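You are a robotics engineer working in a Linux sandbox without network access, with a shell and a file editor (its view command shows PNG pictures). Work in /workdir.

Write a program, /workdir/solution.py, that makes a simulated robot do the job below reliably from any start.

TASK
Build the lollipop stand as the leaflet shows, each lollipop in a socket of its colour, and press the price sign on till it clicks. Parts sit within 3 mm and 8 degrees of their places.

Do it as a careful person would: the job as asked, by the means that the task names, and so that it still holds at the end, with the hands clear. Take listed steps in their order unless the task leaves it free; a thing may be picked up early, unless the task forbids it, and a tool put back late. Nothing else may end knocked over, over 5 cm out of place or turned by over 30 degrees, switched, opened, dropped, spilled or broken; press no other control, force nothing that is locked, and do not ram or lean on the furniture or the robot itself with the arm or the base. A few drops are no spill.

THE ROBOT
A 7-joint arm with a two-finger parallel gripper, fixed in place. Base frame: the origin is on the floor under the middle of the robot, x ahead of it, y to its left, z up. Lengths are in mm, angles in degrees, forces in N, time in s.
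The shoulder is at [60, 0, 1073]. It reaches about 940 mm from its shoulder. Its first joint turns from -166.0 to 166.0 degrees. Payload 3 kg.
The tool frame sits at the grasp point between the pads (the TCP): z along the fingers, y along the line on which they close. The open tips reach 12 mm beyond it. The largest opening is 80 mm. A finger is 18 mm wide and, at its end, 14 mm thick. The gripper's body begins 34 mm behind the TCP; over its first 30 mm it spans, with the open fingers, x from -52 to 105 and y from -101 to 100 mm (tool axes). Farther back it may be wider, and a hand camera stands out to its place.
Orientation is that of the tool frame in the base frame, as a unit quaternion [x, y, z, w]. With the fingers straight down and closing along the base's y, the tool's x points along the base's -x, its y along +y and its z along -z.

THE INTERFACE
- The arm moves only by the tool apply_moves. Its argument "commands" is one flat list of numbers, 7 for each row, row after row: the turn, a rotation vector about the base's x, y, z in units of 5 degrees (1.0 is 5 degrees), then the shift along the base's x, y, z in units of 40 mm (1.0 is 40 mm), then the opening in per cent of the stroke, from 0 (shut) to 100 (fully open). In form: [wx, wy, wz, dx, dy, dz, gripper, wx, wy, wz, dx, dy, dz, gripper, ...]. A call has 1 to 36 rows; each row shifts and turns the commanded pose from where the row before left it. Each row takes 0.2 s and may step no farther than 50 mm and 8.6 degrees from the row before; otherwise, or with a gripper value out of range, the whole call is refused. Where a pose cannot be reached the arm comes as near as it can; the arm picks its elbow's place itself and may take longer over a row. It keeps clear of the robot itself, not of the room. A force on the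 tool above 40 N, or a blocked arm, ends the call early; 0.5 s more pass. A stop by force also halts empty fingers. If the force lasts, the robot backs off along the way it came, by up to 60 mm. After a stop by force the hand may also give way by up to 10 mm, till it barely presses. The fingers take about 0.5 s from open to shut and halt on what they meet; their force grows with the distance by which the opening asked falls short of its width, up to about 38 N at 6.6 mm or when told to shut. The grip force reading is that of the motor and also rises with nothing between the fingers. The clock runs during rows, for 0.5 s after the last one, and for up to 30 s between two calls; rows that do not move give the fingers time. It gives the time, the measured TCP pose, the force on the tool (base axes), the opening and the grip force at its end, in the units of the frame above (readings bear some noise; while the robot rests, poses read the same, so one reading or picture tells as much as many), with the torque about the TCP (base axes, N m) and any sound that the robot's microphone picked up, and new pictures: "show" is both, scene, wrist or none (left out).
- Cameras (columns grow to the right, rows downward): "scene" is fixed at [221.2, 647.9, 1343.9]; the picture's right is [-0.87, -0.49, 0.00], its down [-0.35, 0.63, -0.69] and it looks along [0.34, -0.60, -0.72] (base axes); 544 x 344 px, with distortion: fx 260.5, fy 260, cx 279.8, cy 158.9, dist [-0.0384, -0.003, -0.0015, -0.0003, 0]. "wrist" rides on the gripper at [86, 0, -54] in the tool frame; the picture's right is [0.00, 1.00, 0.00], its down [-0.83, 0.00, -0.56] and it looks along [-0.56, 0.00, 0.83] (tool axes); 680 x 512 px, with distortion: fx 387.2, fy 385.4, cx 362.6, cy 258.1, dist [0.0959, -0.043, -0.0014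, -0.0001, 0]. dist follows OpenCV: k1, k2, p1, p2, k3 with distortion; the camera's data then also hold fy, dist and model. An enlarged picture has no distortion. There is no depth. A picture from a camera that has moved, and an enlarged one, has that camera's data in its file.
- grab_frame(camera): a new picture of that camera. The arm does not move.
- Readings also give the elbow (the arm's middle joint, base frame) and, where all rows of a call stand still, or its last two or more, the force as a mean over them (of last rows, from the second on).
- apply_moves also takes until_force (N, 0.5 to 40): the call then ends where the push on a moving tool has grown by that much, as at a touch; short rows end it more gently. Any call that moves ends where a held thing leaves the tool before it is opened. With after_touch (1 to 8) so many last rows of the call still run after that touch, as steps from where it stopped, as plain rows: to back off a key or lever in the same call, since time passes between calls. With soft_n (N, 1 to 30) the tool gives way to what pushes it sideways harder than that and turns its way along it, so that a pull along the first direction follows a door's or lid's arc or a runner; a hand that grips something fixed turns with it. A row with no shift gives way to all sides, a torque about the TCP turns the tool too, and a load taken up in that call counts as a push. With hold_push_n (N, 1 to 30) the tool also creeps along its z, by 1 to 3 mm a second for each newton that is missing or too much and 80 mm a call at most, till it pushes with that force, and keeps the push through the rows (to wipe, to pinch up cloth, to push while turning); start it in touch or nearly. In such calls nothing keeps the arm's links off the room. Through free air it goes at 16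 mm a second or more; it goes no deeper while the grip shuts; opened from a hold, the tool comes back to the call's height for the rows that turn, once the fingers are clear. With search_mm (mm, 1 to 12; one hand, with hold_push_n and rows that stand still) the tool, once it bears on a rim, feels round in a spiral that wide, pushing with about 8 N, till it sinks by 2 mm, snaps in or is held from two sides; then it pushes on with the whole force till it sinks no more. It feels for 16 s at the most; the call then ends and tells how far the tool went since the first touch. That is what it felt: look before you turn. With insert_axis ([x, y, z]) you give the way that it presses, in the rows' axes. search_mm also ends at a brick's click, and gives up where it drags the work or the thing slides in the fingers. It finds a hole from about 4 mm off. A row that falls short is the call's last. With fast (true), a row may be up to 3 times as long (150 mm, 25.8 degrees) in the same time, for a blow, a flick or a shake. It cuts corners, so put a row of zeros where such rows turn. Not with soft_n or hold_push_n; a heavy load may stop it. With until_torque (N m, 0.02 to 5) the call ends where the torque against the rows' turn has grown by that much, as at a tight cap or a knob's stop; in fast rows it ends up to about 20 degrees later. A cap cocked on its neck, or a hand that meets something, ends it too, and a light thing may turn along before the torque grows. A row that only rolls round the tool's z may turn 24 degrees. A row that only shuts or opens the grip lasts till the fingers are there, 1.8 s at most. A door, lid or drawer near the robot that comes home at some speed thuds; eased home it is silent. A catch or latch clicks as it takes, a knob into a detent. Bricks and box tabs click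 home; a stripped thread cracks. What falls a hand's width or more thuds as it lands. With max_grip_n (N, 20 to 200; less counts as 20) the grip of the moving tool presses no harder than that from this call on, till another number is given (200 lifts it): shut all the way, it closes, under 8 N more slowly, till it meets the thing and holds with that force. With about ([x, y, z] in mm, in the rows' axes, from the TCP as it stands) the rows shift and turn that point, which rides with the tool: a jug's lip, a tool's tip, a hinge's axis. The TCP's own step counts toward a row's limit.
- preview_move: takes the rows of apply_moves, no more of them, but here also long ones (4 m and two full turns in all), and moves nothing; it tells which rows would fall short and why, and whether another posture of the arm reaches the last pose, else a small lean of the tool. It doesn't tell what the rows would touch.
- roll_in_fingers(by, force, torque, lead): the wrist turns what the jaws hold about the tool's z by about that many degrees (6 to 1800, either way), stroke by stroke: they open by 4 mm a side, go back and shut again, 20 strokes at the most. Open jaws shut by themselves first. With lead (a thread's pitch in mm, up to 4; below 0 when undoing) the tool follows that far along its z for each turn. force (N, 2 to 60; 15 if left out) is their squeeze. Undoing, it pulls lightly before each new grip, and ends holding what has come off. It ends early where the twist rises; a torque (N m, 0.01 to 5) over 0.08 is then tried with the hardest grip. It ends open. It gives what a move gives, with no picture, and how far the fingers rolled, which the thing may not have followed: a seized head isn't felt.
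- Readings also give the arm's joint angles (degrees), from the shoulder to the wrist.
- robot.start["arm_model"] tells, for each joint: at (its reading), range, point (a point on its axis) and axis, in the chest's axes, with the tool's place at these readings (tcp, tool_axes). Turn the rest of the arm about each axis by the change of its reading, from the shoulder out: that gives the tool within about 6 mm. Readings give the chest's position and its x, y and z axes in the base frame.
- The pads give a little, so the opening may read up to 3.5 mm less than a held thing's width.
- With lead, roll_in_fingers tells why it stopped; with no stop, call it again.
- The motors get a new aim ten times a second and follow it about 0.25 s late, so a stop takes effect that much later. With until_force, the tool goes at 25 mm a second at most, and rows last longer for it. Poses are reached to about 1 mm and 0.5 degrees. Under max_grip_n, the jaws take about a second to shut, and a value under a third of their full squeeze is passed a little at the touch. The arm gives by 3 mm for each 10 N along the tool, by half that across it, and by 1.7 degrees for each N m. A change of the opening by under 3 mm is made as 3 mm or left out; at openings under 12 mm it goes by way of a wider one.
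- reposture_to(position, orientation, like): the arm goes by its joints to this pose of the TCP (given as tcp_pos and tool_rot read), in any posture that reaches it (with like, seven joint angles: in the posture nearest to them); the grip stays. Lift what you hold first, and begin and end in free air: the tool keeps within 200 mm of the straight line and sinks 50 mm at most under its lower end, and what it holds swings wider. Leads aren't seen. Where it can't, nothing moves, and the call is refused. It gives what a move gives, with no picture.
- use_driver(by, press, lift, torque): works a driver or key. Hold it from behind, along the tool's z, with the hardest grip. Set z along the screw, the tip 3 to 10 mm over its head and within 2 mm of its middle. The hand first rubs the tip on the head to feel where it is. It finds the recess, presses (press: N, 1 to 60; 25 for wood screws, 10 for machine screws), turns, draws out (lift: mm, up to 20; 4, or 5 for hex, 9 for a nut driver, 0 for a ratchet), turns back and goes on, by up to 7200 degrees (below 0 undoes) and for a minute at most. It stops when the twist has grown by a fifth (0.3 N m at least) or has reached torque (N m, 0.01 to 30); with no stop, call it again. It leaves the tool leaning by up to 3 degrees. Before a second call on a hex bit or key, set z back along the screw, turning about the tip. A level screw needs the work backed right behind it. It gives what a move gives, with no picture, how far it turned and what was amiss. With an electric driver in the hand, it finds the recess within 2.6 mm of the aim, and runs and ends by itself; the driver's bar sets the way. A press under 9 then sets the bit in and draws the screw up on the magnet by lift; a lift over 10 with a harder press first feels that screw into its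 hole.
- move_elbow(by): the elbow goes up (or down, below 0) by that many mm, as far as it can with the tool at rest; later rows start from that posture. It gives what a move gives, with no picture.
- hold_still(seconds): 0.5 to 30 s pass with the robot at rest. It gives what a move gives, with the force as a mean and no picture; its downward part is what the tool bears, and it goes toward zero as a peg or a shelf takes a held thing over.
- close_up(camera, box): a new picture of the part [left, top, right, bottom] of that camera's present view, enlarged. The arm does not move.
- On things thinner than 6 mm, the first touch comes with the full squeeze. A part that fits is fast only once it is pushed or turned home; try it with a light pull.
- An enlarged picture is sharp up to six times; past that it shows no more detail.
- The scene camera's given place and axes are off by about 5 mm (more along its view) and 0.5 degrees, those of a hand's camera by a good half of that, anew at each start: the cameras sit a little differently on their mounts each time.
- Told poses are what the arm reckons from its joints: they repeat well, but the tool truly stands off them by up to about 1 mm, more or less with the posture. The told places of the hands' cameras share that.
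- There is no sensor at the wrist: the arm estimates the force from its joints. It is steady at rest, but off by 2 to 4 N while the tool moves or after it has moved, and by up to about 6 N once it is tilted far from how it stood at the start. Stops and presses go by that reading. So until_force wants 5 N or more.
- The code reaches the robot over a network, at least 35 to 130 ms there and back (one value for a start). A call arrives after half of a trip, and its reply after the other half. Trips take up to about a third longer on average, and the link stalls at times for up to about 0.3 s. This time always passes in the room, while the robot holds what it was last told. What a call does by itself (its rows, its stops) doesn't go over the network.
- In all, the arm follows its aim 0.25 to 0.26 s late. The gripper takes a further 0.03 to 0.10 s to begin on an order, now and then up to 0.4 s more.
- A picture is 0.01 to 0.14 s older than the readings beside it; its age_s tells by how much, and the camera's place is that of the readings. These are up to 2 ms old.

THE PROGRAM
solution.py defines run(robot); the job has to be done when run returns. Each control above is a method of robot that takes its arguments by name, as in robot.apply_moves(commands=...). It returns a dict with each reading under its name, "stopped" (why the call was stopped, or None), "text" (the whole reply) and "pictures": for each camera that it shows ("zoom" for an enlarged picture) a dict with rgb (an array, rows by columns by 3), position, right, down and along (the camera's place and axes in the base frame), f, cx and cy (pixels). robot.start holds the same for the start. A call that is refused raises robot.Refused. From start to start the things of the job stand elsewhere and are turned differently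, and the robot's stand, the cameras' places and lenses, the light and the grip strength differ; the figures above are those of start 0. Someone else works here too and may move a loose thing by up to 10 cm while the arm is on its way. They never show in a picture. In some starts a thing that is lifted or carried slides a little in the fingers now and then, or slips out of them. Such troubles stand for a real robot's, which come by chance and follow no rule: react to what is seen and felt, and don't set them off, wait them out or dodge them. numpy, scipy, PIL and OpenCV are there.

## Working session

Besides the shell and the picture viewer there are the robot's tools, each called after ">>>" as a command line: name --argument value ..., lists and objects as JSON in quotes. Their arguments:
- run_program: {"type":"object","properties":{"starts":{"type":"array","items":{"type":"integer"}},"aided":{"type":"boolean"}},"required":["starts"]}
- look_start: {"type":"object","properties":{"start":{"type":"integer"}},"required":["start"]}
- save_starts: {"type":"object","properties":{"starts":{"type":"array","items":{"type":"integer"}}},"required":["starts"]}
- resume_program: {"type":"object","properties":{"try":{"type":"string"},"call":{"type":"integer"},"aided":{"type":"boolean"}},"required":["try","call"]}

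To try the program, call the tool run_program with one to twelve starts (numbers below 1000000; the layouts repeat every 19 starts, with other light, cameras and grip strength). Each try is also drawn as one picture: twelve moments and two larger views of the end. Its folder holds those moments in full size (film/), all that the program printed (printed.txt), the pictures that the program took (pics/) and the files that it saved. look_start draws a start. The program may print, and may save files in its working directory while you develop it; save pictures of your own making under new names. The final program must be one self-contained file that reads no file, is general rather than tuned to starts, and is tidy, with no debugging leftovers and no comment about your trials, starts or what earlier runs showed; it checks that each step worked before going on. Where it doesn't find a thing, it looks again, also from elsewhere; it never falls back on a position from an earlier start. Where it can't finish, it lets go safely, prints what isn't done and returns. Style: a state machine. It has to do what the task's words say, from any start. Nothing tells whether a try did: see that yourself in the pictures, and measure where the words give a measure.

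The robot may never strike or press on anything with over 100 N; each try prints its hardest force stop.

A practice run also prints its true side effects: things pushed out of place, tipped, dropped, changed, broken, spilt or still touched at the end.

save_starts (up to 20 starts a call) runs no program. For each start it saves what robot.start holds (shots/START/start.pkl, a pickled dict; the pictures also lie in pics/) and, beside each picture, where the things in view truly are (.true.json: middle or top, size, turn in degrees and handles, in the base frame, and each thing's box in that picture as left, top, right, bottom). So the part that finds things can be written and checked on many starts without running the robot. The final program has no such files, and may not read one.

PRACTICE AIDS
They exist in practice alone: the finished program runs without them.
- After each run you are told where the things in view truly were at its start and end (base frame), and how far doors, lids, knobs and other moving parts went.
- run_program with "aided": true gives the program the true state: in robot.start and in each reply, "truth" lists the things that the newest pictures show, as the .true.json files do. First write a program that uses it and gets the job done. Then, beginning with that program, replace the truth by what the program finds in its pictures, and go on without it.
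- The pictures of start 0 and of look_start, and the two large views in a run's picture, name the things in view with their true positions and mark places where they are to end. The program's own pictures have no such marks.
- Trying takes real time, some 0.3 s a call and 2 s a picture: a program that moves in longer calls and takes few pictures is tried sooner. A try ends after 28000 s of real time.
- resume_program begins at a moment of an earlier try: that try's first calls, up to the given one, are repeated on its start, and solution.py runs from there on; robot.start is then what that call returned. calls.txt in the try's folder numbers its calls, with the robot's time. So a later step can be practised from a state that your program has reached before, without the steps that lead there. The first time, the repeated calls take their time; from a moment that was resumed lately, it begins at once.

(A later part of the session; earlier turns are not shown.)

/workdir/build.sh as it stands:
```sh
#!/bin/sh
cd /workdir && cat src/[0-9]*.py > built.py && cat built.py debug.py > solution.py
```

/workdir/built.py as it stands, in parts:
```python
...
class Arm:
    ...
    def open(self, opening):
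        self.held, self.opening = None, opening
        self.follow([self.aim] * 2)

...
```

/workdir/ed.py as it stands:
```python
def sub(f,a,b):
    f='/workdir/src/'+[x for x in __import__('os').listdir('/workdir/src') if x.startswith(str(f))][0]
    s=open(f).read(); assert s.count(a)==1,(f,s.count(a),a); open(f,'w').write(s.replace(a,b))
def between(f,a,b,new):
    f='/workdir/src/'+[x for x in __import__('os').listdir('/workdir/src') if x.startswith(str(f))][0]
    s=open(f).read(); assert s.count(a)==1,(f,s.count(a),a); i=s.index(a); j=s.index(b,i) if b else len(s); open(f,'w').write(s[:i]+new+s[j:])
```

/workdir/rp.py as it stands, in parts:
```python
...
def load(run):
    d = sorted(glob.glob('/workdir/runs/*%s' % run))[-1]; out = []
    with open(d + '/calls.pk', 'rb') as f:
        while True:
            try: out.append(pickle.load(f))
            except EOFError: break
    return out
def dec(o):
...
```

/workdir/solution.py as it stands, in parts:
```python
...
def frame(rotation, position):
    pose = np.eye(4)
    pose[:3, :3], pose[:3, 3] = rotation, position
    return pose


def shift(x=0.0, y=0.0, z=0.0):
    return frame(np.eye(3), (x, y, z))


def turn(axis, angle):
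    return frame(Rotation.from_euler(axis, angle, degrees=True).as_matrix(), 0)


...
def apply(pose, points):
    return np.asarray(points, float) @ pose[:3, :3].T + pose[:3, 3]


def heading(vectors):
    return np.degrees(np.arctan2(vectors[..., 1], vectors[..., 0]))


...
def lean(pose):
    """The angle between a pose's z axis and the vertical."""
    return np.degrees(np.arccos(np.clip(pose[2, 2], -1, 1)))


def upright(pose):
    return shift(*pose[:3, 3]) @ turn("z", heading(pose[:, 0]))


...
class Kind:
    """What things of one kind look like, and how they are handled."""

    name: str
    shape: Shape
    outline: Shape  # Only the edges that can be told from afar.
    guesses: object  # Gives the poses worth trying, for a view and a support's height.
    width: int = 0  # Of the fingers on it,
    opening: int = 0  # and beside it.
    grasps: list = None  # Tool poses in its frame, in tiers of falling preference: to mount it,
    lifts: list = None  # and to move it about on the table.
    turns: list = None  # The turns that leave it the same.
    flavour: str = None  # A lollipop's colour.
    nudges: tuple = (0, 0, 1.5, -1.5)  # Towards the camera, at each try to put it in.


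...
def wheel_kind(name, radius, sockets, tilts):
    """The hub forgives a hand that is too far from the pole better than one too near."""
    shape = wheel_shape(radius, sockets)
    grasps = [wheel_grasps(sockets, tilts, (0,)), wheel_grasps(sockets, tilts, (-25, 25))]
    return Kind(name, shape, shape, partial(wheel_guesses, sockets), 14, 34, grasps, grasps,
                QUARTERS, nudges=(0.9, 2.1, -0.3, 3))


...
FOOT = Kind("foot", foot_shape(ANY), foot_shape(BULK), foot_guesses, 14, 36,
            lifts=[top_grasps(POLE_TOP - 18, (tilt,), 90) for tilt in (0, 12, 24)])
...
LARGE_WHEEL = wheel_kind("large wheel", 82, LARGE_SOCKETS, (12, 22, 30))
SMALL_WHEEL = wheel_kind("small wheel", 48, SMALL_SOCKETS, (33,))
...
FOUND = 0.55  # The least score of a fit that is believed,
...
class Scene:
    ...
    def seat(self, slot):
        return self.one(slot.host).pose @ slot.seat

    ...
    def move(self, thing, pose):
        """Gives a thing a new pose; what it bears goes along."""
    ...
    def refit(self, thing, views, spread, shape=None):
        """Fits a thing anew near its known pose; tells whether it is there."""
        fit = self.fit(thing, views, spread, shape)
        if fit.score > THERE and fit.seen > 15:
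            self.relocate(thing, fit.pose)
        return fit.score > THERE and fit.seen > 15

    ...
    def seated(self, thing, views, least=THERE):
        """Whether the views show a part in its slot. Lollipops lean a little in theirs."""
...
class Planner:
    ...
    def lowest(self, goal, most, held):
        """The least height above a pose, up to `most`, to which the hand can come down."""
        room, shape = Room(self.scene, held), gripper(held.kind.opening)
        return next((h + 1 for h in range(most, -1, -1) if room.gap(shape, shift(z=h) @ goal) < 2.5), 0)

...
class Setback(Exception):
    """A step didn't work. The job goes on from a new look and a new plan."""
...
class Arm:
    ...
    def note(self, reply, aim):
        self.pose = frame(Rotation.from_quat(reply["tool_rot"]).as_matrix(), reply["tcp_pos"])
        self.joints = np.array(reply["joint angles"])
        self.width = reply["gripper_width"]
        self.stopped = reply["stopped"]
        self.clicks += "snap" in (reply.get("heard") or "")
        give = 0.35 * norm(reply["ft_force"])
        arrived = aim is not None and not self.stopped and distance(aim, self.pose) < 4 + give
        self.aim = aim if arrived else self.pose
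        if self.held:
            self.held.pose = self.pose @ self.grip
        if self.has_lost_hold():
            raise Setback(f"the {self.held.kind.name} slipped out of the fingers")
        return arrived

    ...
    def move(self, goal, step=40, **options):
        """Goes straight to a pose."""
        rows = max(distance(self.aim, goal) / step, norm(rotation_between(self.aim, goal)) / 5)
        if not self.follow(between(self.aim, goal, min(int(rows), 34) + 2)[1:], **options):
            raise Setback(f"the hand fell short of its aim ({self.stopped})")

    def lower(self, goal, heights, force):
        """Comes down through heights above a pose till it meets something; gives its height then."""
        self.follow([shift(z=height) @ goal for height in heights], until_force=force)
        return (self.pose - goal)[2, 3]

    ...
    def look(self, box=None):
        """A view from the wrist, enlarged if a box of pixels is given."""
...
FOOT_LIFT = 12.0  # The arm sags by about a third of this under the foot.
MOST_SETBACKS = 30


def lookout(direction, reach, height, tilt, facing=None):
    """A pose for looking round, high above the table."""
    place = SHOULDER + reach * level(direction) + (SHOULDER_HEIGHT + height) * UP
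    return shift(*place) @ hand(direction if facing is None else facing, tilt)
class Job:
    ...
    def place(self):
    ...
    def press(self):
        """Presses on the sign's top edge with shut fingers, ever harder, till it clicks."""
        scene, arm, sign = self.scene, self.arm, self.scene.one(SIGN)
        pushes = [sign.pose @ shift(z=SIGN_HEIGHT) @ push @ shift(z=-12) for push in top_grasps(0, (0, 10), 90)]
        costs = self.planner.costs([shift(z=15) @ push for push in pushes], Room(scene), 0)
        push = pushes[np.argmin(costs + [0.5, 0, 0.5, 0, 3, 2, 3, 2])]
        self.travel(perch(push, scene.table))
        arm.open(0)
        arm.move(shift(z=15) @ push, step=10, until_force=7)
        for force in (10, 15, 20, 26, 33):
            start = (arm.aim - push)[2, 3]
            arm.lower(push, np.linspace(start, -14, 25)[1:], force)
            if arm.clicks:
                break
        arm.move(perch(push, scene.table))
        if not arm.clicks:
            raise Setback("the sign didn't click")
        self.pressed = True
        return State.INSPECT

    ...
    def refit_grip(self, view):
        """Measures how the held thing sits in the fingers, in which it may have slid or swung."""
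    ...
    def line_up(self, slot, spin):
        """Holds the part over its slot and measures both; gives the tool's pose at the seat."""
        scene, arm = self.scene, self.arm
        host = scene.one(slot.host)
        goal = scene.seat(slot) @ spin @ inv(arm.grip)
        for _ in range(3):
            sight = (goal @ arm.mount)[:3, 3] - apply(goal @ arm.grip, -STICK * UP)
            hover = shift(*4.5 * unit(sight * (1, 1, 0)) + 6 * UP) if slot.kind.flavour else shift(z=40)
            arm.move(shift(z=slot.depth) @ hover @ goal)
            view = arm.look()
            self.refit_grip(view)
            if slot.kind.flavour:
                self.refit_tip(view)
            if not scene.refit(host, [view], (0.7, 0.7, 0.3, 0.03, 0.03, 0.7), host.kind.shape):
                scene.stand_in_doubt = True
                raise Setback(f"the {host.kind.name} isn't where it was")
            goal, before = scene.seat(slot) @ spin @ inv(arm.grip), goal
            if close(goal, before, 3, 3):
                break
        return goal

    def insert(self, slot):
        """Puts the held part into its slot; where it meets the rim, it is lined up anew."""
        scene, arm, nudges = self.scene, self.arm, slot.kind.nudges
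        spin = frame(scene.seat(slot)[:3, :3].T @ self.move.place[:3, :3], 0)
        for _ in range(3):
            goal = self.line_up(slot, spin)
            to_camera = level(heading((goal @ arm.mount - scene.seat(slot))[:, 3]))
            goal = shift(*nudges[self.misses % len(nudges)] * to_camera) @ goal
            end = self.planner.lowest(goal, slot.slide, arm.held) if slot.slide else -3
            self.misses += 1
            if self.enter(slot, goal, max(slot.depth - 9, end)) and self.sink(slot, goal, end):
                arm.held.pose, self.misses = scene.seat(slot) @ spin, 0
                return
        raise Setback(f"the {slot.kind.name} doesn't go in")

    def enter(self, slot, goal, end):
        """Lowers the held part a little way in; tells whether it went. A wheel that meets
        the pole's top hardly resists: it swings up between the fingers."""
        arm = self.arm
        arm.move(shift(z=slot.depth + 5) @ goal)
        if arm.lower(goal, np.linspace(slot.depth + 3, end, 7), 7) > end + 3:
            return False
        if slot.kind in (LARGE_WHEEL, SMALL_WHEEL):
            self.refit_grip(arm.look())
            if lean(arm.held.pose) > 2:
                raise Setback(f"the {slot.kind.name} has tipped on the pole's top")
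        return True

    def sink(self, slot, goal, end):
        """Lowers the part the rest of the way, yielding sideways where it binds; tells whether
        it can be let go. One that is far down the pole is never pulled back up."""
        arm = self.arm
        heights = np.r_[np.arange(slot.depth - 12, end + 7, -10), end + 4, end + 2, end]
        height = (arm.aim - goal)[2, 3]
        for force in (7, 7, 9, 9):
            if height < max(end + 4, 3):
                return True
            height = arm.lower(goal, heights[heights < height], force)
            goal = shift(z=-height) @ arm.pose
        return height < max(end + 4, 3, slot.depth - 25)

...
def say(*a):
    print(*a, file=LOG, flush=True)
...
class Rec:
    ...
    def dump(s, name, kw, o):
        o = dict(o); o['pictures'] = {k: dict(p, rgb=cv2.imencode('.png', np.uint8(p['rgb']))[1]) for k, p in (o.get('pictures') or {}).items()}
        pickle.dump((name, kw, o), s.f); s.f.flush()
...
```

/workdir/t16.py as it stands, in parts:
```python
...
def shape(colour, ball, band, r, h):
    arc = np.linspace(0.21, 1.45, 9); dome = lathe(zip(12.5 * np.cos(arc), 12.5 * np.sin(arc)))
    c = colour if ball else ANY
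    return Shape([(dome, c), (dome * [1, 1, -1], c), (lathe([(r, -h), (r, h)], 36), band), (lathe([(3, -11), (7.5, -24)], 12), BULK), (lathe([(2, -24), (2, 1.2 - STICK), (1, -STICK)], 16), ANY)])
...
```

```bash
cd /workdir && sed -n '/^ #295 /,/^ #312 /p' runs/019_start39/log.txt | grep -v "s0.[2-6]" | cut -c1-150; sed -n '/^ #408 /,/^ #413 /p' runs/019_start34/log.txt | cut -c1-150;  sed -n '/^ #24 /,/^ #42 /p' runs/019_start36/log.txt | cut -c1-150
```

```text
 #295 apply 2 t=400.1 425.9 336.0 821.0 F -0.5 -0.4 2.2 w 24.0 q 40 18 2 138 -1 23 -33  
 #296 apply 4 t=401.5 425.6 336.0 851.8 F -0.1 -0.6 -1.5 w 23.3 q 40 14 3 138 -1 28 -33  
 #297 apply 6 t=403.2 426.2 335.7 1069.3 F 1.1 -0.3 0.4 w 23.3 q 38 -9 4 129 1 60 -34  
== CARRY cpu 36 
 #298 repos 0 t=405.6 672.3 359.9 1069.5 F -1.3 -0.6 1.3 w 23.3 q 31 30 -1 76 1 74 -18  
 #299 grab_frame
    refit_grip yellow lollipop s0.76 n76 at 671.1 359.2 1058.8 d 0.7 0.8 11.1 -9.8 -3.5 -4.0
    refit_grip yellow lollipop s0.71 n76 at 671.0 359.0 1058.9 d 0.9 0.8 11.0 -10.2 -9.5 -3.4
    refit_grip yellow lollipop s0.76 n119 at 667.9 355.1 1062.0 d 6.1 0.3 8.0 0.8 5.7 1.8
    refit_grip yellow lollipop s0.85 n135 at 672.5 359.9 1058.5 d -0.5 0.1 11.5 1.3 9.1 -0.1
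    refit_grip yellow lollipop s0.71 n127 at 673.2 360.4 1058.1 d -1.3 -0.2 12.0 6.8 -2.4 0.4
== CARRY cpu 37 
 #300 repos 0 t=410.3 672.6 359.6 1070.3 F 0.7 0.3 0.2 w 23.3 q 28 28 3 80 -4 69 -165  
 #301 grab_frame
    refit_grip yellow lollipop s0.91 n136 at 673.4 360.0 1060.0 d 0.5 0.1 -0.4 0.1 1.0 -0.0
    refit_grip yellow lollipop s0.91 n135 at 673.5 360.0 1060.1 d 0.6 0.1 -0.5 0.1 1.0 -0.2
    refresh yellow lollipop s0.93 n16 at 409.2 412.3 820.1 d -2.1 -1.6 0.1 0.0 0.0 -0.0
    refresh large wheel s0.73 n113 at 635.9 348.5 762.2 d 0.7 -0.1 0.1 -0.0 0.0 0.0
== PLACE cpu 37 
 #302 apply 3 t=411.8 676.4 360.9 958.9 F -0.5 -1.5 0.0 w 23.3 q 29 35 2 86 -4 58 -165  
 #303 grab_frame
    refit_grip yellow lollipop s0.87 n138 at 676.6 360.7 948.2 d -0.5 -0.0 0.5 -0.0 0.1 -0.1
    refit_grip yellow lollipop s0.87 n132 at 676.6 360.7 948.1 d -0.6 -0.0 0.6 0.0 0.1 -0.9
 #304 close_up
    tip s0.98 n15 off 0.4 0.1 0.0 in hand -2.2 -2.0 86.4 | 25 41 50 98 98 98 16 8 10
    refit small wheel s0.78 n233 at 635.8 348.1 842.0 d -0.5 -0.3 0.3 0.0 0.0 0.0
 #305 apply 1 t=412.9 671.9 359.5 958.5 F 0.3 -1.4 -0.1 w 23.3 q 29 34 2 87 -3 58 -165  
 #306 apply 7 t=414.8 671.7 359.4 944.3 F -0.1 -1.5 1.2 w 23.3 q 29 35 2 88 -4 56 -165  
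 #307 apply 4 t=416.2 672.1 359.7 932.8 F -1.6 -1.9 5.1 w 23.3 q 29 36 3 88 -4 55 -164  
 #308 apply 2 t=417.8 672.0 359.7 932.8 F -0.8 -1.4 1.3 w 36.2 q 29 36 3 88 -4 55 -164  
 #309 apply 3 t=419.0 672.0 359.6 955.0 F -0.5 0.2 -1.6 w 36.2 q 28 34 3 87 -4 58 -165  
 #310 apply 3 t=420.1 671.7 359.6 1069.4 F -0.3 -0.2 -0.2 w 36.2 q 28 29 4 78 -4 72 -165  
== CHECK cpu 37 
 #311 grab_frame
    refresh large wheel s0.70 n114 at 635.9 348.0 762.1 d 0.8 -0.5 0.1 -0.0 0.0 0.0
    seated yellow lollipop s0.96 n50 at 669.4 356.7 921.8 d -2.6 -2.8 -0.7 0.0 -0.0 -0.0
== CHOOSE cpu 38 
== PICK cpu 38 ('yellow lollipop', 'cost 2.6', 'slot')
 #312 repos 0 t=425.0 409.4 412.8 1070.2 F 0.9 -1.3 0.8 w 36.2 q 46 -1 3 120 0 61 -10  
 #408 apply 7 t=571.9 499.8 332.8 1070.3 F -0.5 1.0 -2.7 w 31.9 q 43 15 2 98 -21 91 -38  
== CARRY cpu 45 
 #409 repos 0 t=576.1 472.1 537.9 1070.0 F 1.1 -0.4 -4.8 w 31.9 q 33 49 4 59 58 112 -119  
 #410 grab_frame
    refit_grip price sign s0.97 n196 at 467.8 539.5 1051.9 d 0.1 -0.3 -0.2 -0.4 -0.3 0.3
    refit_grip price sign s0.97 n196 at 467.8 539.5 1051.9 d 0.1 -0.3 -0.2 -0.4 -0.3 0.3
== PLACE cpu 45 
 #411 apply 2 t=577.3 472.6 537.8 1001.4 F 1.3 0.2 -4.5 w 31.9 q 34 53 5 61 55 108 -124  
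 #412 grab_frame
    refit_grip price sign s0.97 n196 at 468.1 539.5 983.7 d -0.0 -0.0 -0.0 0.0 0.0 0.0
    refit_grip price sign s0.97 n196 at 468.1 539.5 983.7 d -0.0 -0.0 -0.0 0.0 0.0 0.0
    refit foot s0.41 n52 at 468.3 539.6 738.2 d 0.5 -0.2 0.3 0.0 0.0 -0.0
!! Setback the foot isn't where it was
== RECOVER cpu 45 
 #413 apply 2 t=578.6 471.8 537.9 1069.7 F 0.8 -0.5 -4.9 w 31.9 q 34 49 4 60 58 112 -119  
 #24 close_up
    settle_stand  s0.83 n338 at 673.8 -4.4 738.9 d 0.0 -0.3 1.0 -0.0 -0.0 -0.0
    settle_stand  s0.74 n1494 at 673.9 -3.9 739.6 d 0.1 0.5 0.7 0.0 0.0 0.0
== CHOOSE cpu 11 
== PICK cpu 11 ('large wheel', 'cost 4.3', 'slot')
 #25 repos 0 t=36.5 815.6 -205.9 1069.5 F 1.1 -2.0 1.9 w 79.9 q -17 43 0 58 10 72 -52  
 #26 grab_frame
 #27 apply 6 t=38.4 814.7 -205.6 856.1 F 0.7 -0.2 1.6 w 34.0 q -18 53 1 71 11 48 -56  
 #28 grab_frame
    refit large wheel s0.87 n510 at 874.5 -167.8 739.5 d -0.0 -0.0 0.0 0.0 0.0 0.0
 #29 apply 1 t=39.5 813.6 -205.8 854.6 F 0.6 0.2 2.1 w 34.0 q -18 53 1 71 11 48 -56  
 #30 apply 19 t=43.9 813.5 -206.0 761.9 F 2.4 -1.4 1.3 w 34.0 q -18 64 2 67 11 42 -57  
 #31 apply 2 t=45.3 813.4 -206.0 761.8 F 2.1 -0.7 0.9 w 0.0 q -18 64 2 67 11 42 -57  
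!! Setback the fingers missed the large wheel
== RECOVER cpu 12 
 #32 apply 2 t=46.5 813.4 -206.0 761.8 F 2.2 -0.7 0.4 w 11.9 q -18 64 2 67 11 42 -57  
 #33 apply 8 t=48.6 813.3 -205.9 1069.3 F 0.2 0.2 0.8 w 11.9 q -18 42 2 59 8 71 -52  
== CHOOSE cpu 12 
== PICK cpu 12 ('large wheel', 'cost 6.0', 'slot')
 #34 grab_frame
    refresh large wheel s0.15 n277 at 875.4 -170.7 739.3 d 0.9 -2.9 -0.2 0.0 0.0 -0.5
== CHOOSE cpu 12 
== PICK cpu 12 ('large wheel', 'cost 8.8', 'slot')
 #35 repos 0 t=51.5 724.2 -188.9 1069.3 F 0.1 -1.6 2.1 w 11.9 q -15 20 -0 95 0 55 -0  
 #36 grab_frame
    refresh small wheel s0.22 n181 at 753.9 -284.7 739.3 d 2.8 4.7 -0.1 -0.0 0.0 -2.0
== CHOOSE cpu 13 
== PICK cpu 13 ('large wheel', 'cost 4.7', 'slot')
 #37 repos 0 t=54.5 798.4 -272.4 1069.5 F 0.1 0.5 1.6 w 11.9 q -23 48 0 49 11 78 -66  
 #38 grab_frame
 #39 apply 6 t=56.5 798.7 -272.2 855.0 F 2.1 -0.8 3.5 w 34.0 q -23 56 2 65 12 54 -71  
 #40 grab_frame
    refit large wheel s0.85 n506 at 852.3 -225.3 739.5 d -0.1 -0.0 0.0 -0.0 0.0 0.0
 #41 apply 1 t=57.6 798.7 -272.1 855.1 F 2.3 -0.9 3.5 w 34.0 q -23 56 2 65 12 54 -71  
 #42 apply 19 t=62.0 798.4 -272.4 761.2 F 0.3 0.7 3.3 w 34.0 q -23 67 2 59 12 49 -71  
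```

```bash
cd /workdir && ls runs/*/calls.pk | tr '\n' ' '; cat > at.py <<'E'
"""attempts per insertion"""
import sys,glob,re
for d in sorted(sum((glob.glob('/workdir/runs/%s*'%a) for a in sys.argv[1:]),[])):
    out=[];state='';n=0;st=0
    for l in open(d+'/log.txt'):
        if l.startswith('=='):
            if state=='PLACE' and 'slot' in what and (n!=1 or st>1): out.append('%s:%d/%d'%(what.split("'")[1],n,st))
            state=l.split()[1]; n=st=0
            if state=='PICK': what=l
        elif l.startswith('    refit '): n+=1
        elif 'stopped in row' in l: st+=1
    print(d.split('/')[-1],' '.join(out))
E
python at.py 017 019 | cut -c1-200
```

```text
runs/016_start19/calls.pk runs/016_start23/calls.pk runs/017_start31/calls.pk runs/018_start22/calls.pk runs/018_start23/calls.pk 017_start24 small wheel:3/3
017_start25 price sign:3/2
017_start26 
017_start27 
017_start28 small wheel:2/2
017_start29 
017_start30 red lollipop:2/0
017_start31 large wheel:3/3 large wheel:4/6
019_start31 spacer:3/2
019_start32 green lollipop:2/0
019_start33 red lollipop:2/0 spacer:2/1
019_start34 
019_start35 large wheel:1/4
019_start36 price sign:0/1 price sign:2/1
019_start37 red lollipop:2/0
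019_start38 
019_start39 
019_start40 
```

```bash
cd /workdir && python - <<'E'
from ed import *
sub(40,'''    nudges: tuple = (0, 0, 1.5, -1.5)  # Towards the camera, at each try to put it in.
''','')
sub(40,'''    """The hub forgives a hand that is too far from the pole better than one too near."""
''','')
sub(40,'''grasps, grasps,
                QUARTERS, nudges=(0.9, 2.1, -0.3, 3))''','''grasps, grasps,
                QUARTERS)''')
sub(55,'give = 0.35 * norm','give = 0.6 * norm')
sub(60,'''MOST_SETBACKS = 30
''','''MOST_SETBACKS = 30
# Offsets of the tries to put a part in: towards the camera, and across. Seen from above, the
# pole tends to be nearer than it looks, and a hub forgives that error less than the opposite.
NUDGES = [(0, 0), (1.3, 0), (-1.3, 0), (0, 1.5), (0, -1.5), (2.3, 0)]
POLE_BIAS = 0.8
''')
between(60,'    def insert(self','    def sink(self','''    def insert(self, slot):
        """Puts the held part into its slot; where it meets the rim, it is lined up anew."""
        scene, arm = self.scene, self.arm
        spin = frame(scene.seat(slot)[:3, :3].T @ self.move.place[:3, :3], 0)
        for _ in range(3):
            goal = self.line_up(slot, spin)
            back, across = NUDGES[self.misses % len(NUDGES)]
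            axes = turn("z", heading((goal @ arm.mount - scene.seat(slot))[:, 3]))
            goal = shift(*apply(axes, (back + POLE_BIAS * (slot.host is FOOT), across, 0))) @ goal
            self.misses += 1
            end = self.planner.lowest(goal, slot.slide, arm.held) if slot.slide else -3
            entry = max(slot.depth - 9, end)
            arm.move(shift(z=slot.depth + 5) @ goal)
            if arm.lower(goal, np.linspace(slot.depth + 3, entry, 7), 7) > entry + 3:
                continue
            if slot.kind in (LARGE_WHEEL, SMALL_WHEEL):
                goal = self.level_wheel(slot)
            if self.sink(slot, goal, end):
                arm.held.pose, self.misses = scene.seat(slot) @ spin, 0
                return
        raise Setback(f"the {slot.kind.name} doesn't go in")

    def level_wheel(self, slot):
        """Gives the tool's pose at the seat for a wheel that is just on the pole. It takes a
        look to tell that it is: on the pole's top, it swings up in the fingers almost unfelt."""
        arm = self.arm
        self.refit_grip(arm.look())
        if lean(arm.held.pose) > 2:
            raise Setback(f"the {slot.kind.name} has tipped on the pole's top")
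        drop = (arm.held.pose - self.scene.seat(slot))[2, 3]
        return shift(z=-drop) @ upright(arm.held.pose) @ inv(arm.grip)

''')
sub(60,'else shift(z=40)','else shift(z=50)')
sub(60,'''            if not scene.refit(host, [view], (0.7, 0.7, 0.3, 0.03, 0.03, 0.7), host.kind.shape):
''','''            if not (scene.refit(host, [view], (0.7, 0.7, 0.3, 0.03, 0.03, 0.7), host.kind.shape)
                    or any(scene.seated(t, [view], FOUND) for t in scene.things if t.slot)):
''')
sub(60,'np.linspace(start, -14, 25)[1:]','np.linspace(start, -22, 34)[1:]')
E
cat > fault.py <<'E'


# ======================= dev only: drops things on purpose
ODDS = {'lollipop': 0.25, 'spacer': 0.6, 'wheel': 0.2, 'sign': 0.2, 'foot': 0.4}
_getattr = Rec.__getattr__
def _faulty(s, name):
    f = _getattr(s, name)
    def call(**kw):
        o = f(**kw); arm = JOB.arm; d = s.__dict__
        if 'rng' not in d: d['rng'] = np.random.default_rng(int(abs(s.start['tcp_pos'][0]) * 10) + SALT); d['lift'] = None; d['drops'] = 0
        if not arm.held: d['lift'] = None
        elif name == 'apply_moves':
            if d['lift'] is None:
                d['lift'] = int(d['rng'].integers(0, 3 if arm.held.kind.flavour else 2)) if d['rng'].random() < ODDS[arm.held.kind.name.split()[-1]] and d['drops'] < MOST_DROPS else -1
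            T = frame(Rotation.from_quat(o['tool_rot']).as_matrix(), o['tcp_pos'])
            low = apply(T @ arm.grip, arm.held.kind.shape.cloud)[:, 2].min() - JOB.scene.table
            if low < HIGHEST:
                d['lift'] -= 1
                if d['lift'] == -1:
                    d['drops'] += 1; say('!! DROP', arm.held.kind.name, 'from %.0f' % low); print('DROP', arm.held.kind.name, 'from %.0f' % low, 'at', s.n)
                    s.r.apply_moves(commands=[0, 0, 0, 0, 0, 0, (arm.width + 8) / 0.8] * 3)
                    o = dict(s.r.apply_moves(commands=[0, 0, 0, 0, 0, 0.5, (arm.width + 8) / 0.8] + [0, 0, 0, 0, 0, 0, 0] * 2), stopped='the held thing left the tool')
                    s.dump('amend', kw, o)
        return o
    return call
Rec.__getattr__ = _faulty
SALT, MOST_DROPS, HIGHEST = 0, 6, 75
E
python - <<'E'
import re
s=open('/workdir/rp.py').read()
s=s.replace("""            try: out.append(pickle.load(f))
            except EOFError: break""","""            try: out.append(pickle.load(f))
            except EOFError: break
            if out[-1][0] == 'amend': last = out.pop(); out[-1] = ('apply_moves',) + last[1:]""")
open('/workdir/rp.py','w').write(s)
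E
./build.sh && cat fault.py >> solution.py && python -c "import solution"; rm -f log.txt
```

```text
(no output)
```

>>> run_program --starts '[36,41,42,43,44,45]'

```text
start 36: the program ran to its end; ended at 567 s after 409 calls; force stops 0; side effects: none; picture: runs/020_start36/film.png
truly, at the start (base frame, mm): lollipop stand foot middle [674.0, -4.0, 843.0], turned 62.0 degrees; large socket wheel middle [875.0, -168.0, 757.0], turned -58.0 degrees; square spacer middle [763.0, -90.0, 762.0], turned -111.0 degrees; small socket wheel middle [749.0, -289.0, 757.0], turned 96.0 degrees; strawberry lollipop middle [607.0, 182.0, 790.0], turned 128.0 degrees; apple lollipop middle [546.0, 71.0, 790.0], turned 128.0 degrees; strawberry lollipop middle [621.0, 259.0, 790.0], turned 128.0 degrees; apple lollipop middle [561.0, 147.0, 790.0], turned 128.0 degrees; strawberry lollipop middle [483.0, 152.0, 790.0], turned 128.0 degrees; apple lollipop middle [683.0, 177.0, 790.0], turned 128.0 degrees; strawberry lollipop middle [594.0, 108.0, 790.0], turned 128.0 degrees; apple lollipop middle [576.0, 225.0, 790.0], turned 128.0 degrees; mango lollipop middle [513.0, 112.0, 790.0], turned 128.0 degrees; mango lollipop middle [653.0, 218.0, 790.0], turned 128.0 degrees; mango lollipop middle [530.0, 188.0, 790.0], turned 128.0 degrees; mango lollipop middle [639.0, 141.0, 790.0], turned 128.0 degrees
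truly, at the end (base frame, mm): lollipop stand foot middle [674.0, -4.0, 843.0], turned 62.0 degrees; large socket wheel middle [674.0, -4.0, 779.0], turned -28.0 degrees; square spacer middle [674.0, -4.0, 819.0], turned 63.0 degrees; small socket wheel middle [674.0, -4.0, 859.0], turned -117.0 degrees; strawberry lollipop middle [640.0, -66.0, 811.0], turned 69.0 degrees; apple lollipop middle [743.0, 19.0, 811.0], turned 94.0 degrees; strawberry lollipop middle [611.0, 31.0, 811.0], turned -130.0 degrees; apple lollipop middle [694.0, -71.0, 811.0], turned -155.0 degrees; strawberry lollipop middle [738.0, -36.0, 811.0], turned 40.0 degrees; apple lollipop middle [606.0, -24.0, 811.0], turned 83.0 degrees; strawberry lollipop middle [709.0, 61.0, 811.0], turned -110.0 degrees; apple lollipop middle [652.0, 66.0, 811.0], turned -155.0 degrees; mango lollipop middle [709.0, -22.0, 891.0], turned 112.0 degrees; mango lollipop middle [641.0, 15.0, 891.0], turned 97.0 degrees; mango lollipop middle [693.0, 31.0, 891.0], turned 170.0 degrees; mango lollipop middle [657.0, -40.0, 891.0], turned -158.0 degrees
DROP large wheel from 21 at 41
Setback in PLACE: the large wheel slipped out of the fingers
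DROP red lollipop from 54 at 188
Setback in PLACE: the red lollipop slipped out of the fingers
DROP spacer from 30 at 221
Setback in PICK: the spacer slipped out of the fingers
DROP yellow lollipop from 36 at 278
Setback in PICK: the yellow lollipop slipped out of the fingers
The stand is built; its sign clicked.
setbacks 4 real 876 cpu 34

start 41: the program ran to its end; ended at 441 s after 304 calls; force stops 0; side effects: none; picture: runs/020_start41/film.png
truly, at the start (base frame, mm): lollipop stand foot middle [631.0, 313.0, 843.0], turned 53.0 degrees; large socket wheel middle [709.0, 132.0, 757.0], turned 51.0 degrees; square spacer middle [504.0, 284.0, 762.0], turned 129.0 degrees; small socket wheel middle [770.0, -72.0, 757.0], turned 15.0 degrees; strawberry lollipop middle [498.0, 443.0, 790.0], turned 138.0 degrees; apple lollipop middle [456.0, 323.0, 790.0], turned 138.0 degrees; strawberry lollipop middle [498.0, 521.0, 790.0], turned 138.0 degrees; apple lollipop middle [458.0, 400.0, 790.0], turned 138.0 degrees; strawberry lollipop middle [381.0, 392.0, 790.0], turned 138.0 degrees; apple lollipop middle [573.0, 451.0, 790.0], turned 138.0 degrees; strawberry lollipop middle [497.0, 367.0, 790.0], turned 138.0 degrees; apple lollipop middle [459.0, 480.0, 790.0], turned 138.0 degrees; mango lollipop middle [417.0, 358.0, 790.0], turned 138.0 degrees; mango lollipop middle [536.0, 485.0, 790.0], turned 138.0 degrees; mango lollipop middle [420.0, 435.0, 790.0], turned 138.0 degrees; mango lollipop middle [536.0, 408.0, 790.0], turned 138.0 degrees
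truly, at the end (base frame, mm): lollipop stand foot middle [631.0, 313.0, 843.0], turned 53.0 degrees; large socket wheel middle [630.0, 313.0, 779.0], turned 53.0 degrees; square spacer middle [744.0, 96.0, 762.0], turned -142.0 degrees; small socket wheel middle [770.0, -72.0, 757.0], turned 15.0 degrees; strawberry lollipop middle [573.0, 357.0, 811.0], turned 52.0 degrees; apple lollipop middle [701.0, 324.0, 811.0], turned -169.0 degrees; strawberry lollipop middle [585.0, 255.0, 811.0], turned 13.0 degrees; apple lollipop middle [620.0, 383.0, 811.0], turned -172.0 degrees; strawberry lollipop middle [675.0, 371.0, 811.0], turned 146.0 degrees; apple lollipop middle [563.0, 320.0, 773.0], turned 116.0 degrees; strawberry lollipop middle [688.0, 271.0, 811.0], turned -125.0 degrees; apple lollipop middle [639.0, 240.0, 811.0], turned -169.0 degrees; mango lollipop middle [416.0, 358.0, 790.0], turned 137.0 degrees; mango lollipop middle [536.0, 485.0, 790.0], turned 138.0 degrees; mango lollipop middle [420.0, 436.0, 790.0], turned 137.0 degrees; mango lollipop middle [536.0, 408.0, 790.0], turned 138.0 degrees
DROP large wheel from 24 at 41
Setback in PLACE: the large wheel slipped out of the fingers
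DROP spacer from 33 at 55
Setback in PICK: the spacer slipped out of the fingers
DROP green lollipop from 38 at 101
Setback in PICK: the green lollipop slipped out of the fingers
DROP green lollipop from 38 at 197
Setback in PICK: the green lollipop slipped out of the fingers
DROP red lollipop from 38 at 251
Setback in PICK: the red lollipop slipped out of the fingers
DROP green lollipop from 57 at 288
Setback in PLACE: the green lollipop slipped out of the fingers
Can't go on: no room or reach for the green lollipop
Not done: mount a green lollipop, mount a spacer, mount a small wheel, mount a yellow lollipop, mount a yellow lollipop, mount a yellow lollipop, mount a yellow lollipop, mount a price sign, press the sign on
setbacks 6 real 663 cpu 36

start 42: the program ran to its end; ended at 359 s after 257 calls; force stops 0; side effects: none; picture: runs/020_start42/film.png
truly, at the start (base frame, mm): lollipop stand foot middle [441.0, 345.0, 843.0], turned 58.0 degrees; large socket wheel middle [617.0, 460.0, 757.0], turned 84.0 degrees; square spacer middle [322.0, 400.0, 762.0], turned 70.0 degrees; small socket wheel middle [724.0, 252.0, 757.0], turned 10.0 degrees; strawberry lollipop middle [266.0, 680.0, 790.0], turned 146.0 degrees; apple lollipop middle [243.0, 554.0, 790.0], turned 146.0 degrees; strawberry lollipop middle [255.0, 756.0, 790.0], turned 146.0 degrees; apple lollipop middle [234.0, 631.0, 790.0], turned 146.0 degrees; strawberry lollipop middle [158.0, 612.0, 790.0], turned 146.0 degrees; apple lollipop middle [340.0, 699.0, 790.0], turned 146.0 degrees; strawberry lollipop middle [277.0, 604.0, 790.0], turned 146.0 degrees; apple lollipop middle [223.0, 710.0, 790.0], turned 146.0 degrees; mango lollipop middle [199.0, 583.0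, 790.0], turned 146.0 degrees; mango lollipop middle [299.0, 727.0, 790.0], turned 146.0 degrees; mango lollipop middle [191.0, 661.0, 790.0], turned 146.0 degrees; mango lollipop middle [309.0, 651.0, 790.0], turned 146.0 degrees
truly, at the end (base frame, mm): lollipop stand foot middle [491.0, 373.0, 843.0], turned 58.0 degrees; large socket wheel middle [491.0, 373.0, 779.0], turned 59.0 degrees; square spacer middle [322.0, 400.0, 762.0], turned 70.0 degrees; small socket wheel middle [724.0, 252.0, 757.0], turned 10.0 degrees; strawberry lollipop middle [356.0, 316.0, 748.0], turned 157.0 degrees; apple lollipop middle [561.0, 392.0, 811.0], turned -174.0 degrees; strawberry lollipop middle [430.0, 412.0, 811.0], turned 22.0 degrees; apple lollipop middle [473.0, 441.0, 811.0], turned 118.0 degrees; strawberry lollipop middle [529.0, 432.0, 811.0], turned 142.0 degrees; apple lollipop middle [421.0, 358.0, 811.0], turned 98.0 degrees; strawberry lollipop middle [552.0, 337.0, 811.0], turned -166.0 degrees; apple lollipop middle [506.0, 304.0, 811.0], turned 98.0 degrees; mango lollipop middle [198.0, 584.0, 790.0], turned 146.0 degrees; mango lollipop middle [298.0, 727.0, 790.0], turned 146.0 degrees; mango lollipop middle [191.0, 661.0, 790.0], turned 146.0 degrees; mango lollipop middle [309.0, 650.0, 790.0], turned 146.0 degrees
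DROP green lollipop from 36 at 95
Setback in PICK: the green lollipop slipped out of the fingers
DROP red lollipop from 35 at 128
Setback in PICK: the red lollipop slipped out of the fingers
DROP red lollipop from 54 at 165
Setback in PLACE: the red lollipop slipped out of the fingers
DROP green lollipop from 52 at 227
Setback in PLACE: the green lollipop slipped out of the fingers
DROP foot from 11 at 240
Setback in CARRY: the hand fell short of its aim (the held thing left the tool)
Can't go on: no room or reach for the red lollipop
Not done: mount a red lollipop, mount a spacer, mount a small wheel, mount a yellow lollipop, mount a yellow lollipop, mount a yellow lollipop, mount a yellow lollipop, mount a price sign, press the sign on
setbacks 5 real 552 cpu 32

start 43: the program ran to its end; ended at 377 s after 262 calls; force stops 0; side effects: none; picture: runs/020_start43/film.png
truly, at the start (base frame, mm): lollipop stand foot middle [727.0, 307.0, 843.0], turned 122.0 degrees; large socket wheel middle [902.0, 83.0, 757.0], turned -57.0 degrees; square spacer middle [721.0, 24.0, 762.0], turned 41.0 degrees; small socket wheel middle [842.0, -113.0, 757.0], turned 167.0 degrees; strawberry lollipop middle [567.0, 395.0, 790.0], turned 141.0 degrees; apple lollipop middle [533.0, 272.0, 790.0], turned 141.0 degrees; strawberry lollipop middle [563.0, 472.0, 790.0], turned 141.0 degrees; apple lollipop middle [531.0, 349.0, 790.0], turned 141.0 degrees; strawberry lollipop middle [454.0, 337.0, 790.0], turned 141.0 degrees; apple lollipop middle [642.0, 407.0, 790.0], turned 141.0 degrees; strawberry lollipop middle [571.0, 319.0, 790.0], turned 141.0 degrees; apple lollipop middle [527.0, 429.0, 790.0], turned 141.0 degrees; mango lollipop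 middle [492.0, 305.0, 790.0], turned 141.0 degrees; mango lollipop middle [604.0, 440.0, 790.0], turned 141.0 degrees; mango lollipop middle [490.0, 382.0, 790.0], turned 141.0 degrees; mango lollipop middle [608.0, 362.0, 790.0], turned 141.0 degrees
truly, at the end (base frame, mm): lollipop stand foot middle [683.0, 263.0, 843.0], turned 121.0 degrees; large socket wheel middle [683.0, 263.0, 779.0], turned 33.0 degrees; square spacer middle [721.0, 24.0, 762.0], turned 41.0 degrees; small socket wheel middle [842.0, -113.0, 757.0], turned 167.0 degrees; strawberry lollipop middle [644.0, 324.0, 811.0], turned -142.0 degrees; apple lollipop middle [754.0, 249.0, 811.0], turned 153.0 degrees; strawberry lollipop middle [623.0, 225.0, 811.0], turned 22.0 degrees; apple lollipop middle [699.0, 331.0, 811.0], turned -96.0 degrees; strawberry lollipop middle [742.0, 303.0, 811.0], turned 108.0 degrees; apple lollipop middle [667.0, 194.0, 811.0], turned 153.0 degrees; strawberry lollipop middle [723.0, 203.0, 811.0], turned -158.0 degrees; apple lollipop middle [690.0, 236.0, 775.0], turned -32.0 degrees; mango lollipop middle [492.0, 304.0, 790.0], turned 141.0 degrees; mango lollipop middle [603.0, 439.0, 790.0], turned 141.0 degrees; mango lollipop middle [490.0, 382.0, 790.0], turned 141.0 degrees; mango lollipop middle [608.0, 362.0, 790.0], turned 141.0 degrees
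Setback in PICK: the foot or a neighbour isn't where it was
DROP green lollipop from 53 at 129
Setback in PLACE: the green lollipop slipped out of the fingers
DROP red lollipop from 53 at 190
Setback in PLACE: the red lollipop slipped out of the fingers
DROP green lollipop from 55 at 206
Setback in PLACE: the green lollipop slipped out of the fingers
DROP red lollipop from 53 at 248
Setback in PLACE: the red lollipop slipped out of the fingers
Can't go on: no room or reach for the green lollipop
Not done: mount a green lollipop, mount a spacer, mount a small wheel, mount a yellow lollipop, mount a yellow lollipop, mount a yellow lollipop, mount a yellow lollipop, mount a price sign, press the sign on
setbacks 5 real 581 cpu 36

start 44: the program ran to its end; ended at 628 s after 455 calls; force stops 0; side effects: none; picture: runs/020_start44/film.png
truly, at the start (base frame, mm): lollipop stand foot middle [357.0, 641.0, 843.0], turned 85.0 degrees; large socket wheel middle [591.0, 697.0, 757.0], turned -30.0 degrees; square spacer middle [339.0, 782.0, 762.0], turned 156.0 degrees; small socket wheel middle [757.0, 522.0, 757.0], turned 171.0 degrees; strawberry lollipop middle [194.0, 668.0, 790.0], turned 179.0 degrees; apple lollipop middle [243.0, 550.0, 790.0], turned 179.0 degrees; strawberry lollipop middle [143.0, 726.0, 790.0], turned 179.0 degrees; apple lollipop middle [193.0, 609.0, 790.0], turned 179.0 degrees; strawberry lollipop middle [141.0, 552.0, 790.0], turned 179.0 degrees; apple lollipop middle [245.0, 724.0, 790.0], turned 179.0 degrees; strawberry lollipop middle [244.0, 611.0, 790.0], turned 179.0 degrees; apple lollipop middle [141.0, 670.0, 790.0], turned 179.0 degrees; mango lollipop middle [191.0, 551.0, 790.0], turned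 179.0 degrees; mango lollipop middle [195.0, 725.0, 790.0], turned 179.0 degrees; mango lollipop middle [141.0, 610.0, 790.0], turned 179.0 degrees; mango lollipop middle [246.0, 667.0, 790.0], turned 179.0 degrees
truly, at the end (base frame, mm): lollipop stand foot middle [384.0, 588.0, 843.0], turned 86.0 degrees; large socket wheel middle [385.0, 588.0, 779.0], turned 85.0 degrees; small socket wheel middle [385.0, 589.0, 859.0], turned -94.0 degrees; strawberry lollipop middle [315.0, 595.0, 811.0], turned -98.0 degrees; apple lollipop middle [441.0, 635.0, 811.0], turned -142.0 degrees; strawberry lollipop middle [380.0, 517.0, 811.0], turned 85.0 degrees; strawberry lollipop middle [393.0, 662.0, 811.0], turned 160.0 degrees; apple lollipop middle [328.0, 542.0, 811.0], turned 66.0 degrees; strawberry lollipop middle [458.0, 583.0, 811.0], turned -98.0 degrees; apple lollipop middle [431.0, 535.0, 811.0], turned 129.0 degrees; mango lollipop middle [381.0, 549.0, 891.0], turned 129.0 degrees; mango lollipop middle [423.0, 588.0, 891.0], turned -139.0 degrees; mango lollipop middle [348.0, 592.0, 891.0], turned -155.0 degrees; price sign middle [384.0, 588.0, 968.0], turned 175.0 degrees; lollipop block middle [192.0, 638.0, 752.0], turned -1.0 degrees
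DROP spacer from 31 at 55
Setback in PICK: the spacer slipped out of the fingers
DROP spacer from 30 at 72
Setback in PLACE: the spacer slipped out of the fingers
DROP red lollipop from 54 at 165
Setback in PLACE: the red lollipop slipped out of the fingers
DROP yellow lollipop from 36 at 388
Setback in PICK: the yellow lollipop slipped out of the fingers
The stand is built; its sign clicked.
setbacks 4 real 954 cpu 39

start 45: the program ran to its end; ended at 22 s after 31 calls; force stops 0; side effects: none; picture: runs/020_start45/film.png
truly, at the start (base frame, mm): lollipop stand foot middle [393.0, 704.0, 843.0], turned 14.0 degrees; large socket wheel middle [593.0, 671.0, 757.0], turned -8.0 degrees; square spacer middle [500.0, 513.0, 762.0], turned 84.0 degrees; small socket wheel middle [721.0, 484.0, 757.0], turned 2.0 degrees; strawberry lollipop middle [148.0, 618.0, 790.0], turned -174.0 degrees; apple lollipop middle [210.0, 507.0, 790.0], turned -174.0 degrees; strawberry lollipop middle [90.0, 670.0, 790.0], turned -174.0 degrees; apple lollipop middle [153.0, 560.0, 790.0], turned -174.0 degrees; strawberry lollipop middle [107.0, 498.0, 790.0], turned -174.0 degrees; apple lollipop middle [192.0, 680.0, 790.0], turned -174.0 degrees; strawberry lollipop middle [204.0, 567.0, 790.0], turned -174.0 degrees; apple lollipop middle [95.0, 615.0, 790.0], turned -174.0 degrees; mango lollipop middle [158.0, 502.0, 790.0], turned -174.0 degrees; mango lollipop middle [142.0, 676.0, 790.0], turned -174.0 degrees; mango lollipop middle [102.0, 556.0, 790.0], turned -174.0 degrees; mango lollipop middle [199.0, 623.0, 790.0], turned -174.0 degrees
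truly, at the end (base frame, mm): lollipop stand foot middle [393.0, 704.0, 843.0], turned 14.0 degrees; large socket wheel middle [593.0, 671.0, 757.0], turned -8.0 degrees; square spacer middle [500.0, 513.0, 762.0], turned 84.0 degrees; small socket wheel middle [721.0, 484.0, 757.0], turned 2.0 degrees; strawberry lollipop middle [148.0, 618.0, 790.0], turned -174.0 degrees; apple lollipop middle [210.0, 507.0, 790.0], turned -174.0 degrees; strawberry lollipop middle [90.0, 670.0, 790.0], turned -174.0 degrees; apple lollipop middle [153.0, 560.0, 790.0], turned -174.0 degrees; strawberry lollipop middle [107.0, 498.0, 790.0], turned -174.0 degrees; apple lollipop middle [192.0, 680.0, 790.0], turned -174.0 degrees; strawberry lollipop middle [204.0, 567.0, 790.0], turned -174.0 degrees; apple lollipop middle [95.0, 615.0, 790.0], turned -174.0 degrees; mango lollipop middle [158.0, 502.0, 790.0], turned -174.0 degrees; mango lollipop middle [142.0, 676.0, 790.0], turned -174.0 degrees; mango lollipop middle [102.0, 556.0, 790.0], turned -174.0 degrees; mango lollipop middle [199.0, 623.0, 790.0], turned -174.0 degrees
(arm near the robot's body); the commanded pose is now the measured one)
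Setback in CALIBRATE: the hand fell short of its aim (stopped in row 1: the arm was blocked (arm near the robot's body); the commanded pose is now the measured one)
Setback in CALIBRATE: the hand fell short of its aim (stopped in row 1: the arm was blocked (arm near the robot's body); the commanded pose is now the measured one)
Setback in CALIBRATE: the hand fell short of its aim (stopped in row 1: the arm was blocked (arm near the robot's body); the commanded pose is now the measured one)
Setback in CALIBRATE: the hand fell short of its aim (stopped in row 1: the arm was blocked (arm near the robot's body); the commanded pose is now the measured one)
Setback in CALIBRATE: the hand fell short of its aim (stopped in row 1: the arm was blocked (arm near the robot's body); the commanded pose is now the measured one)
Setback in CALIBRATE: the hand fell short of its aim (stopped in row 1: the arm was blocked (arm near the robot's body); the commanded pose is now the measured one)
Setback in CALIBRATE: the hand fell short of its aim (stopped in row 1: the arm was blocked (arm near the robot's body); the commanded pose is now the measured one)
Setback in CALIBRATE: the hand fell short of its aim (stopped in row 1: the arm was blocked (arm near the robot's body); the commanded pose is now the measured one)
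Setback in CALIBRATE: the hand fell short of its aim (stopped in row 1: the arm was blocked (arm near the robot's body); the commanded pose is now the measured one)
Setback in CALIBRATE: the hand fell short of its aim (stopped in row 1: the arm was blocked (arm near the robot's body); the commanded pose is now the measured one)
Setback in CALIBRATE: the hand fell short of its aim (stopped in row 1: the arm was blocked (arm near the robot's body); the commanded pose is now the measured one)
Setback in CALIBRATE: the hand fell short of its aim (stopped in row 1: the arm was blocked (arm near the robot's body); the commanded pose is now the measured one)
Can't go on: too many setbacks
Not done: mount a large wheel, mount a red lollipop, mount a green lollipop, mount a red lollipop, mount a green lollipop, mount a red lollipop, mount a green lollipop, mount a red lollipop, mount a green lollipop, mount a spacer, mount a small wheel, mount a yellow lollipop, mount a yellow lollipop, mount a yellow lollipop, mount a yellow lollipop, mount a price sign, press the sign on
setbacks 31 real 20 cpu 1
```

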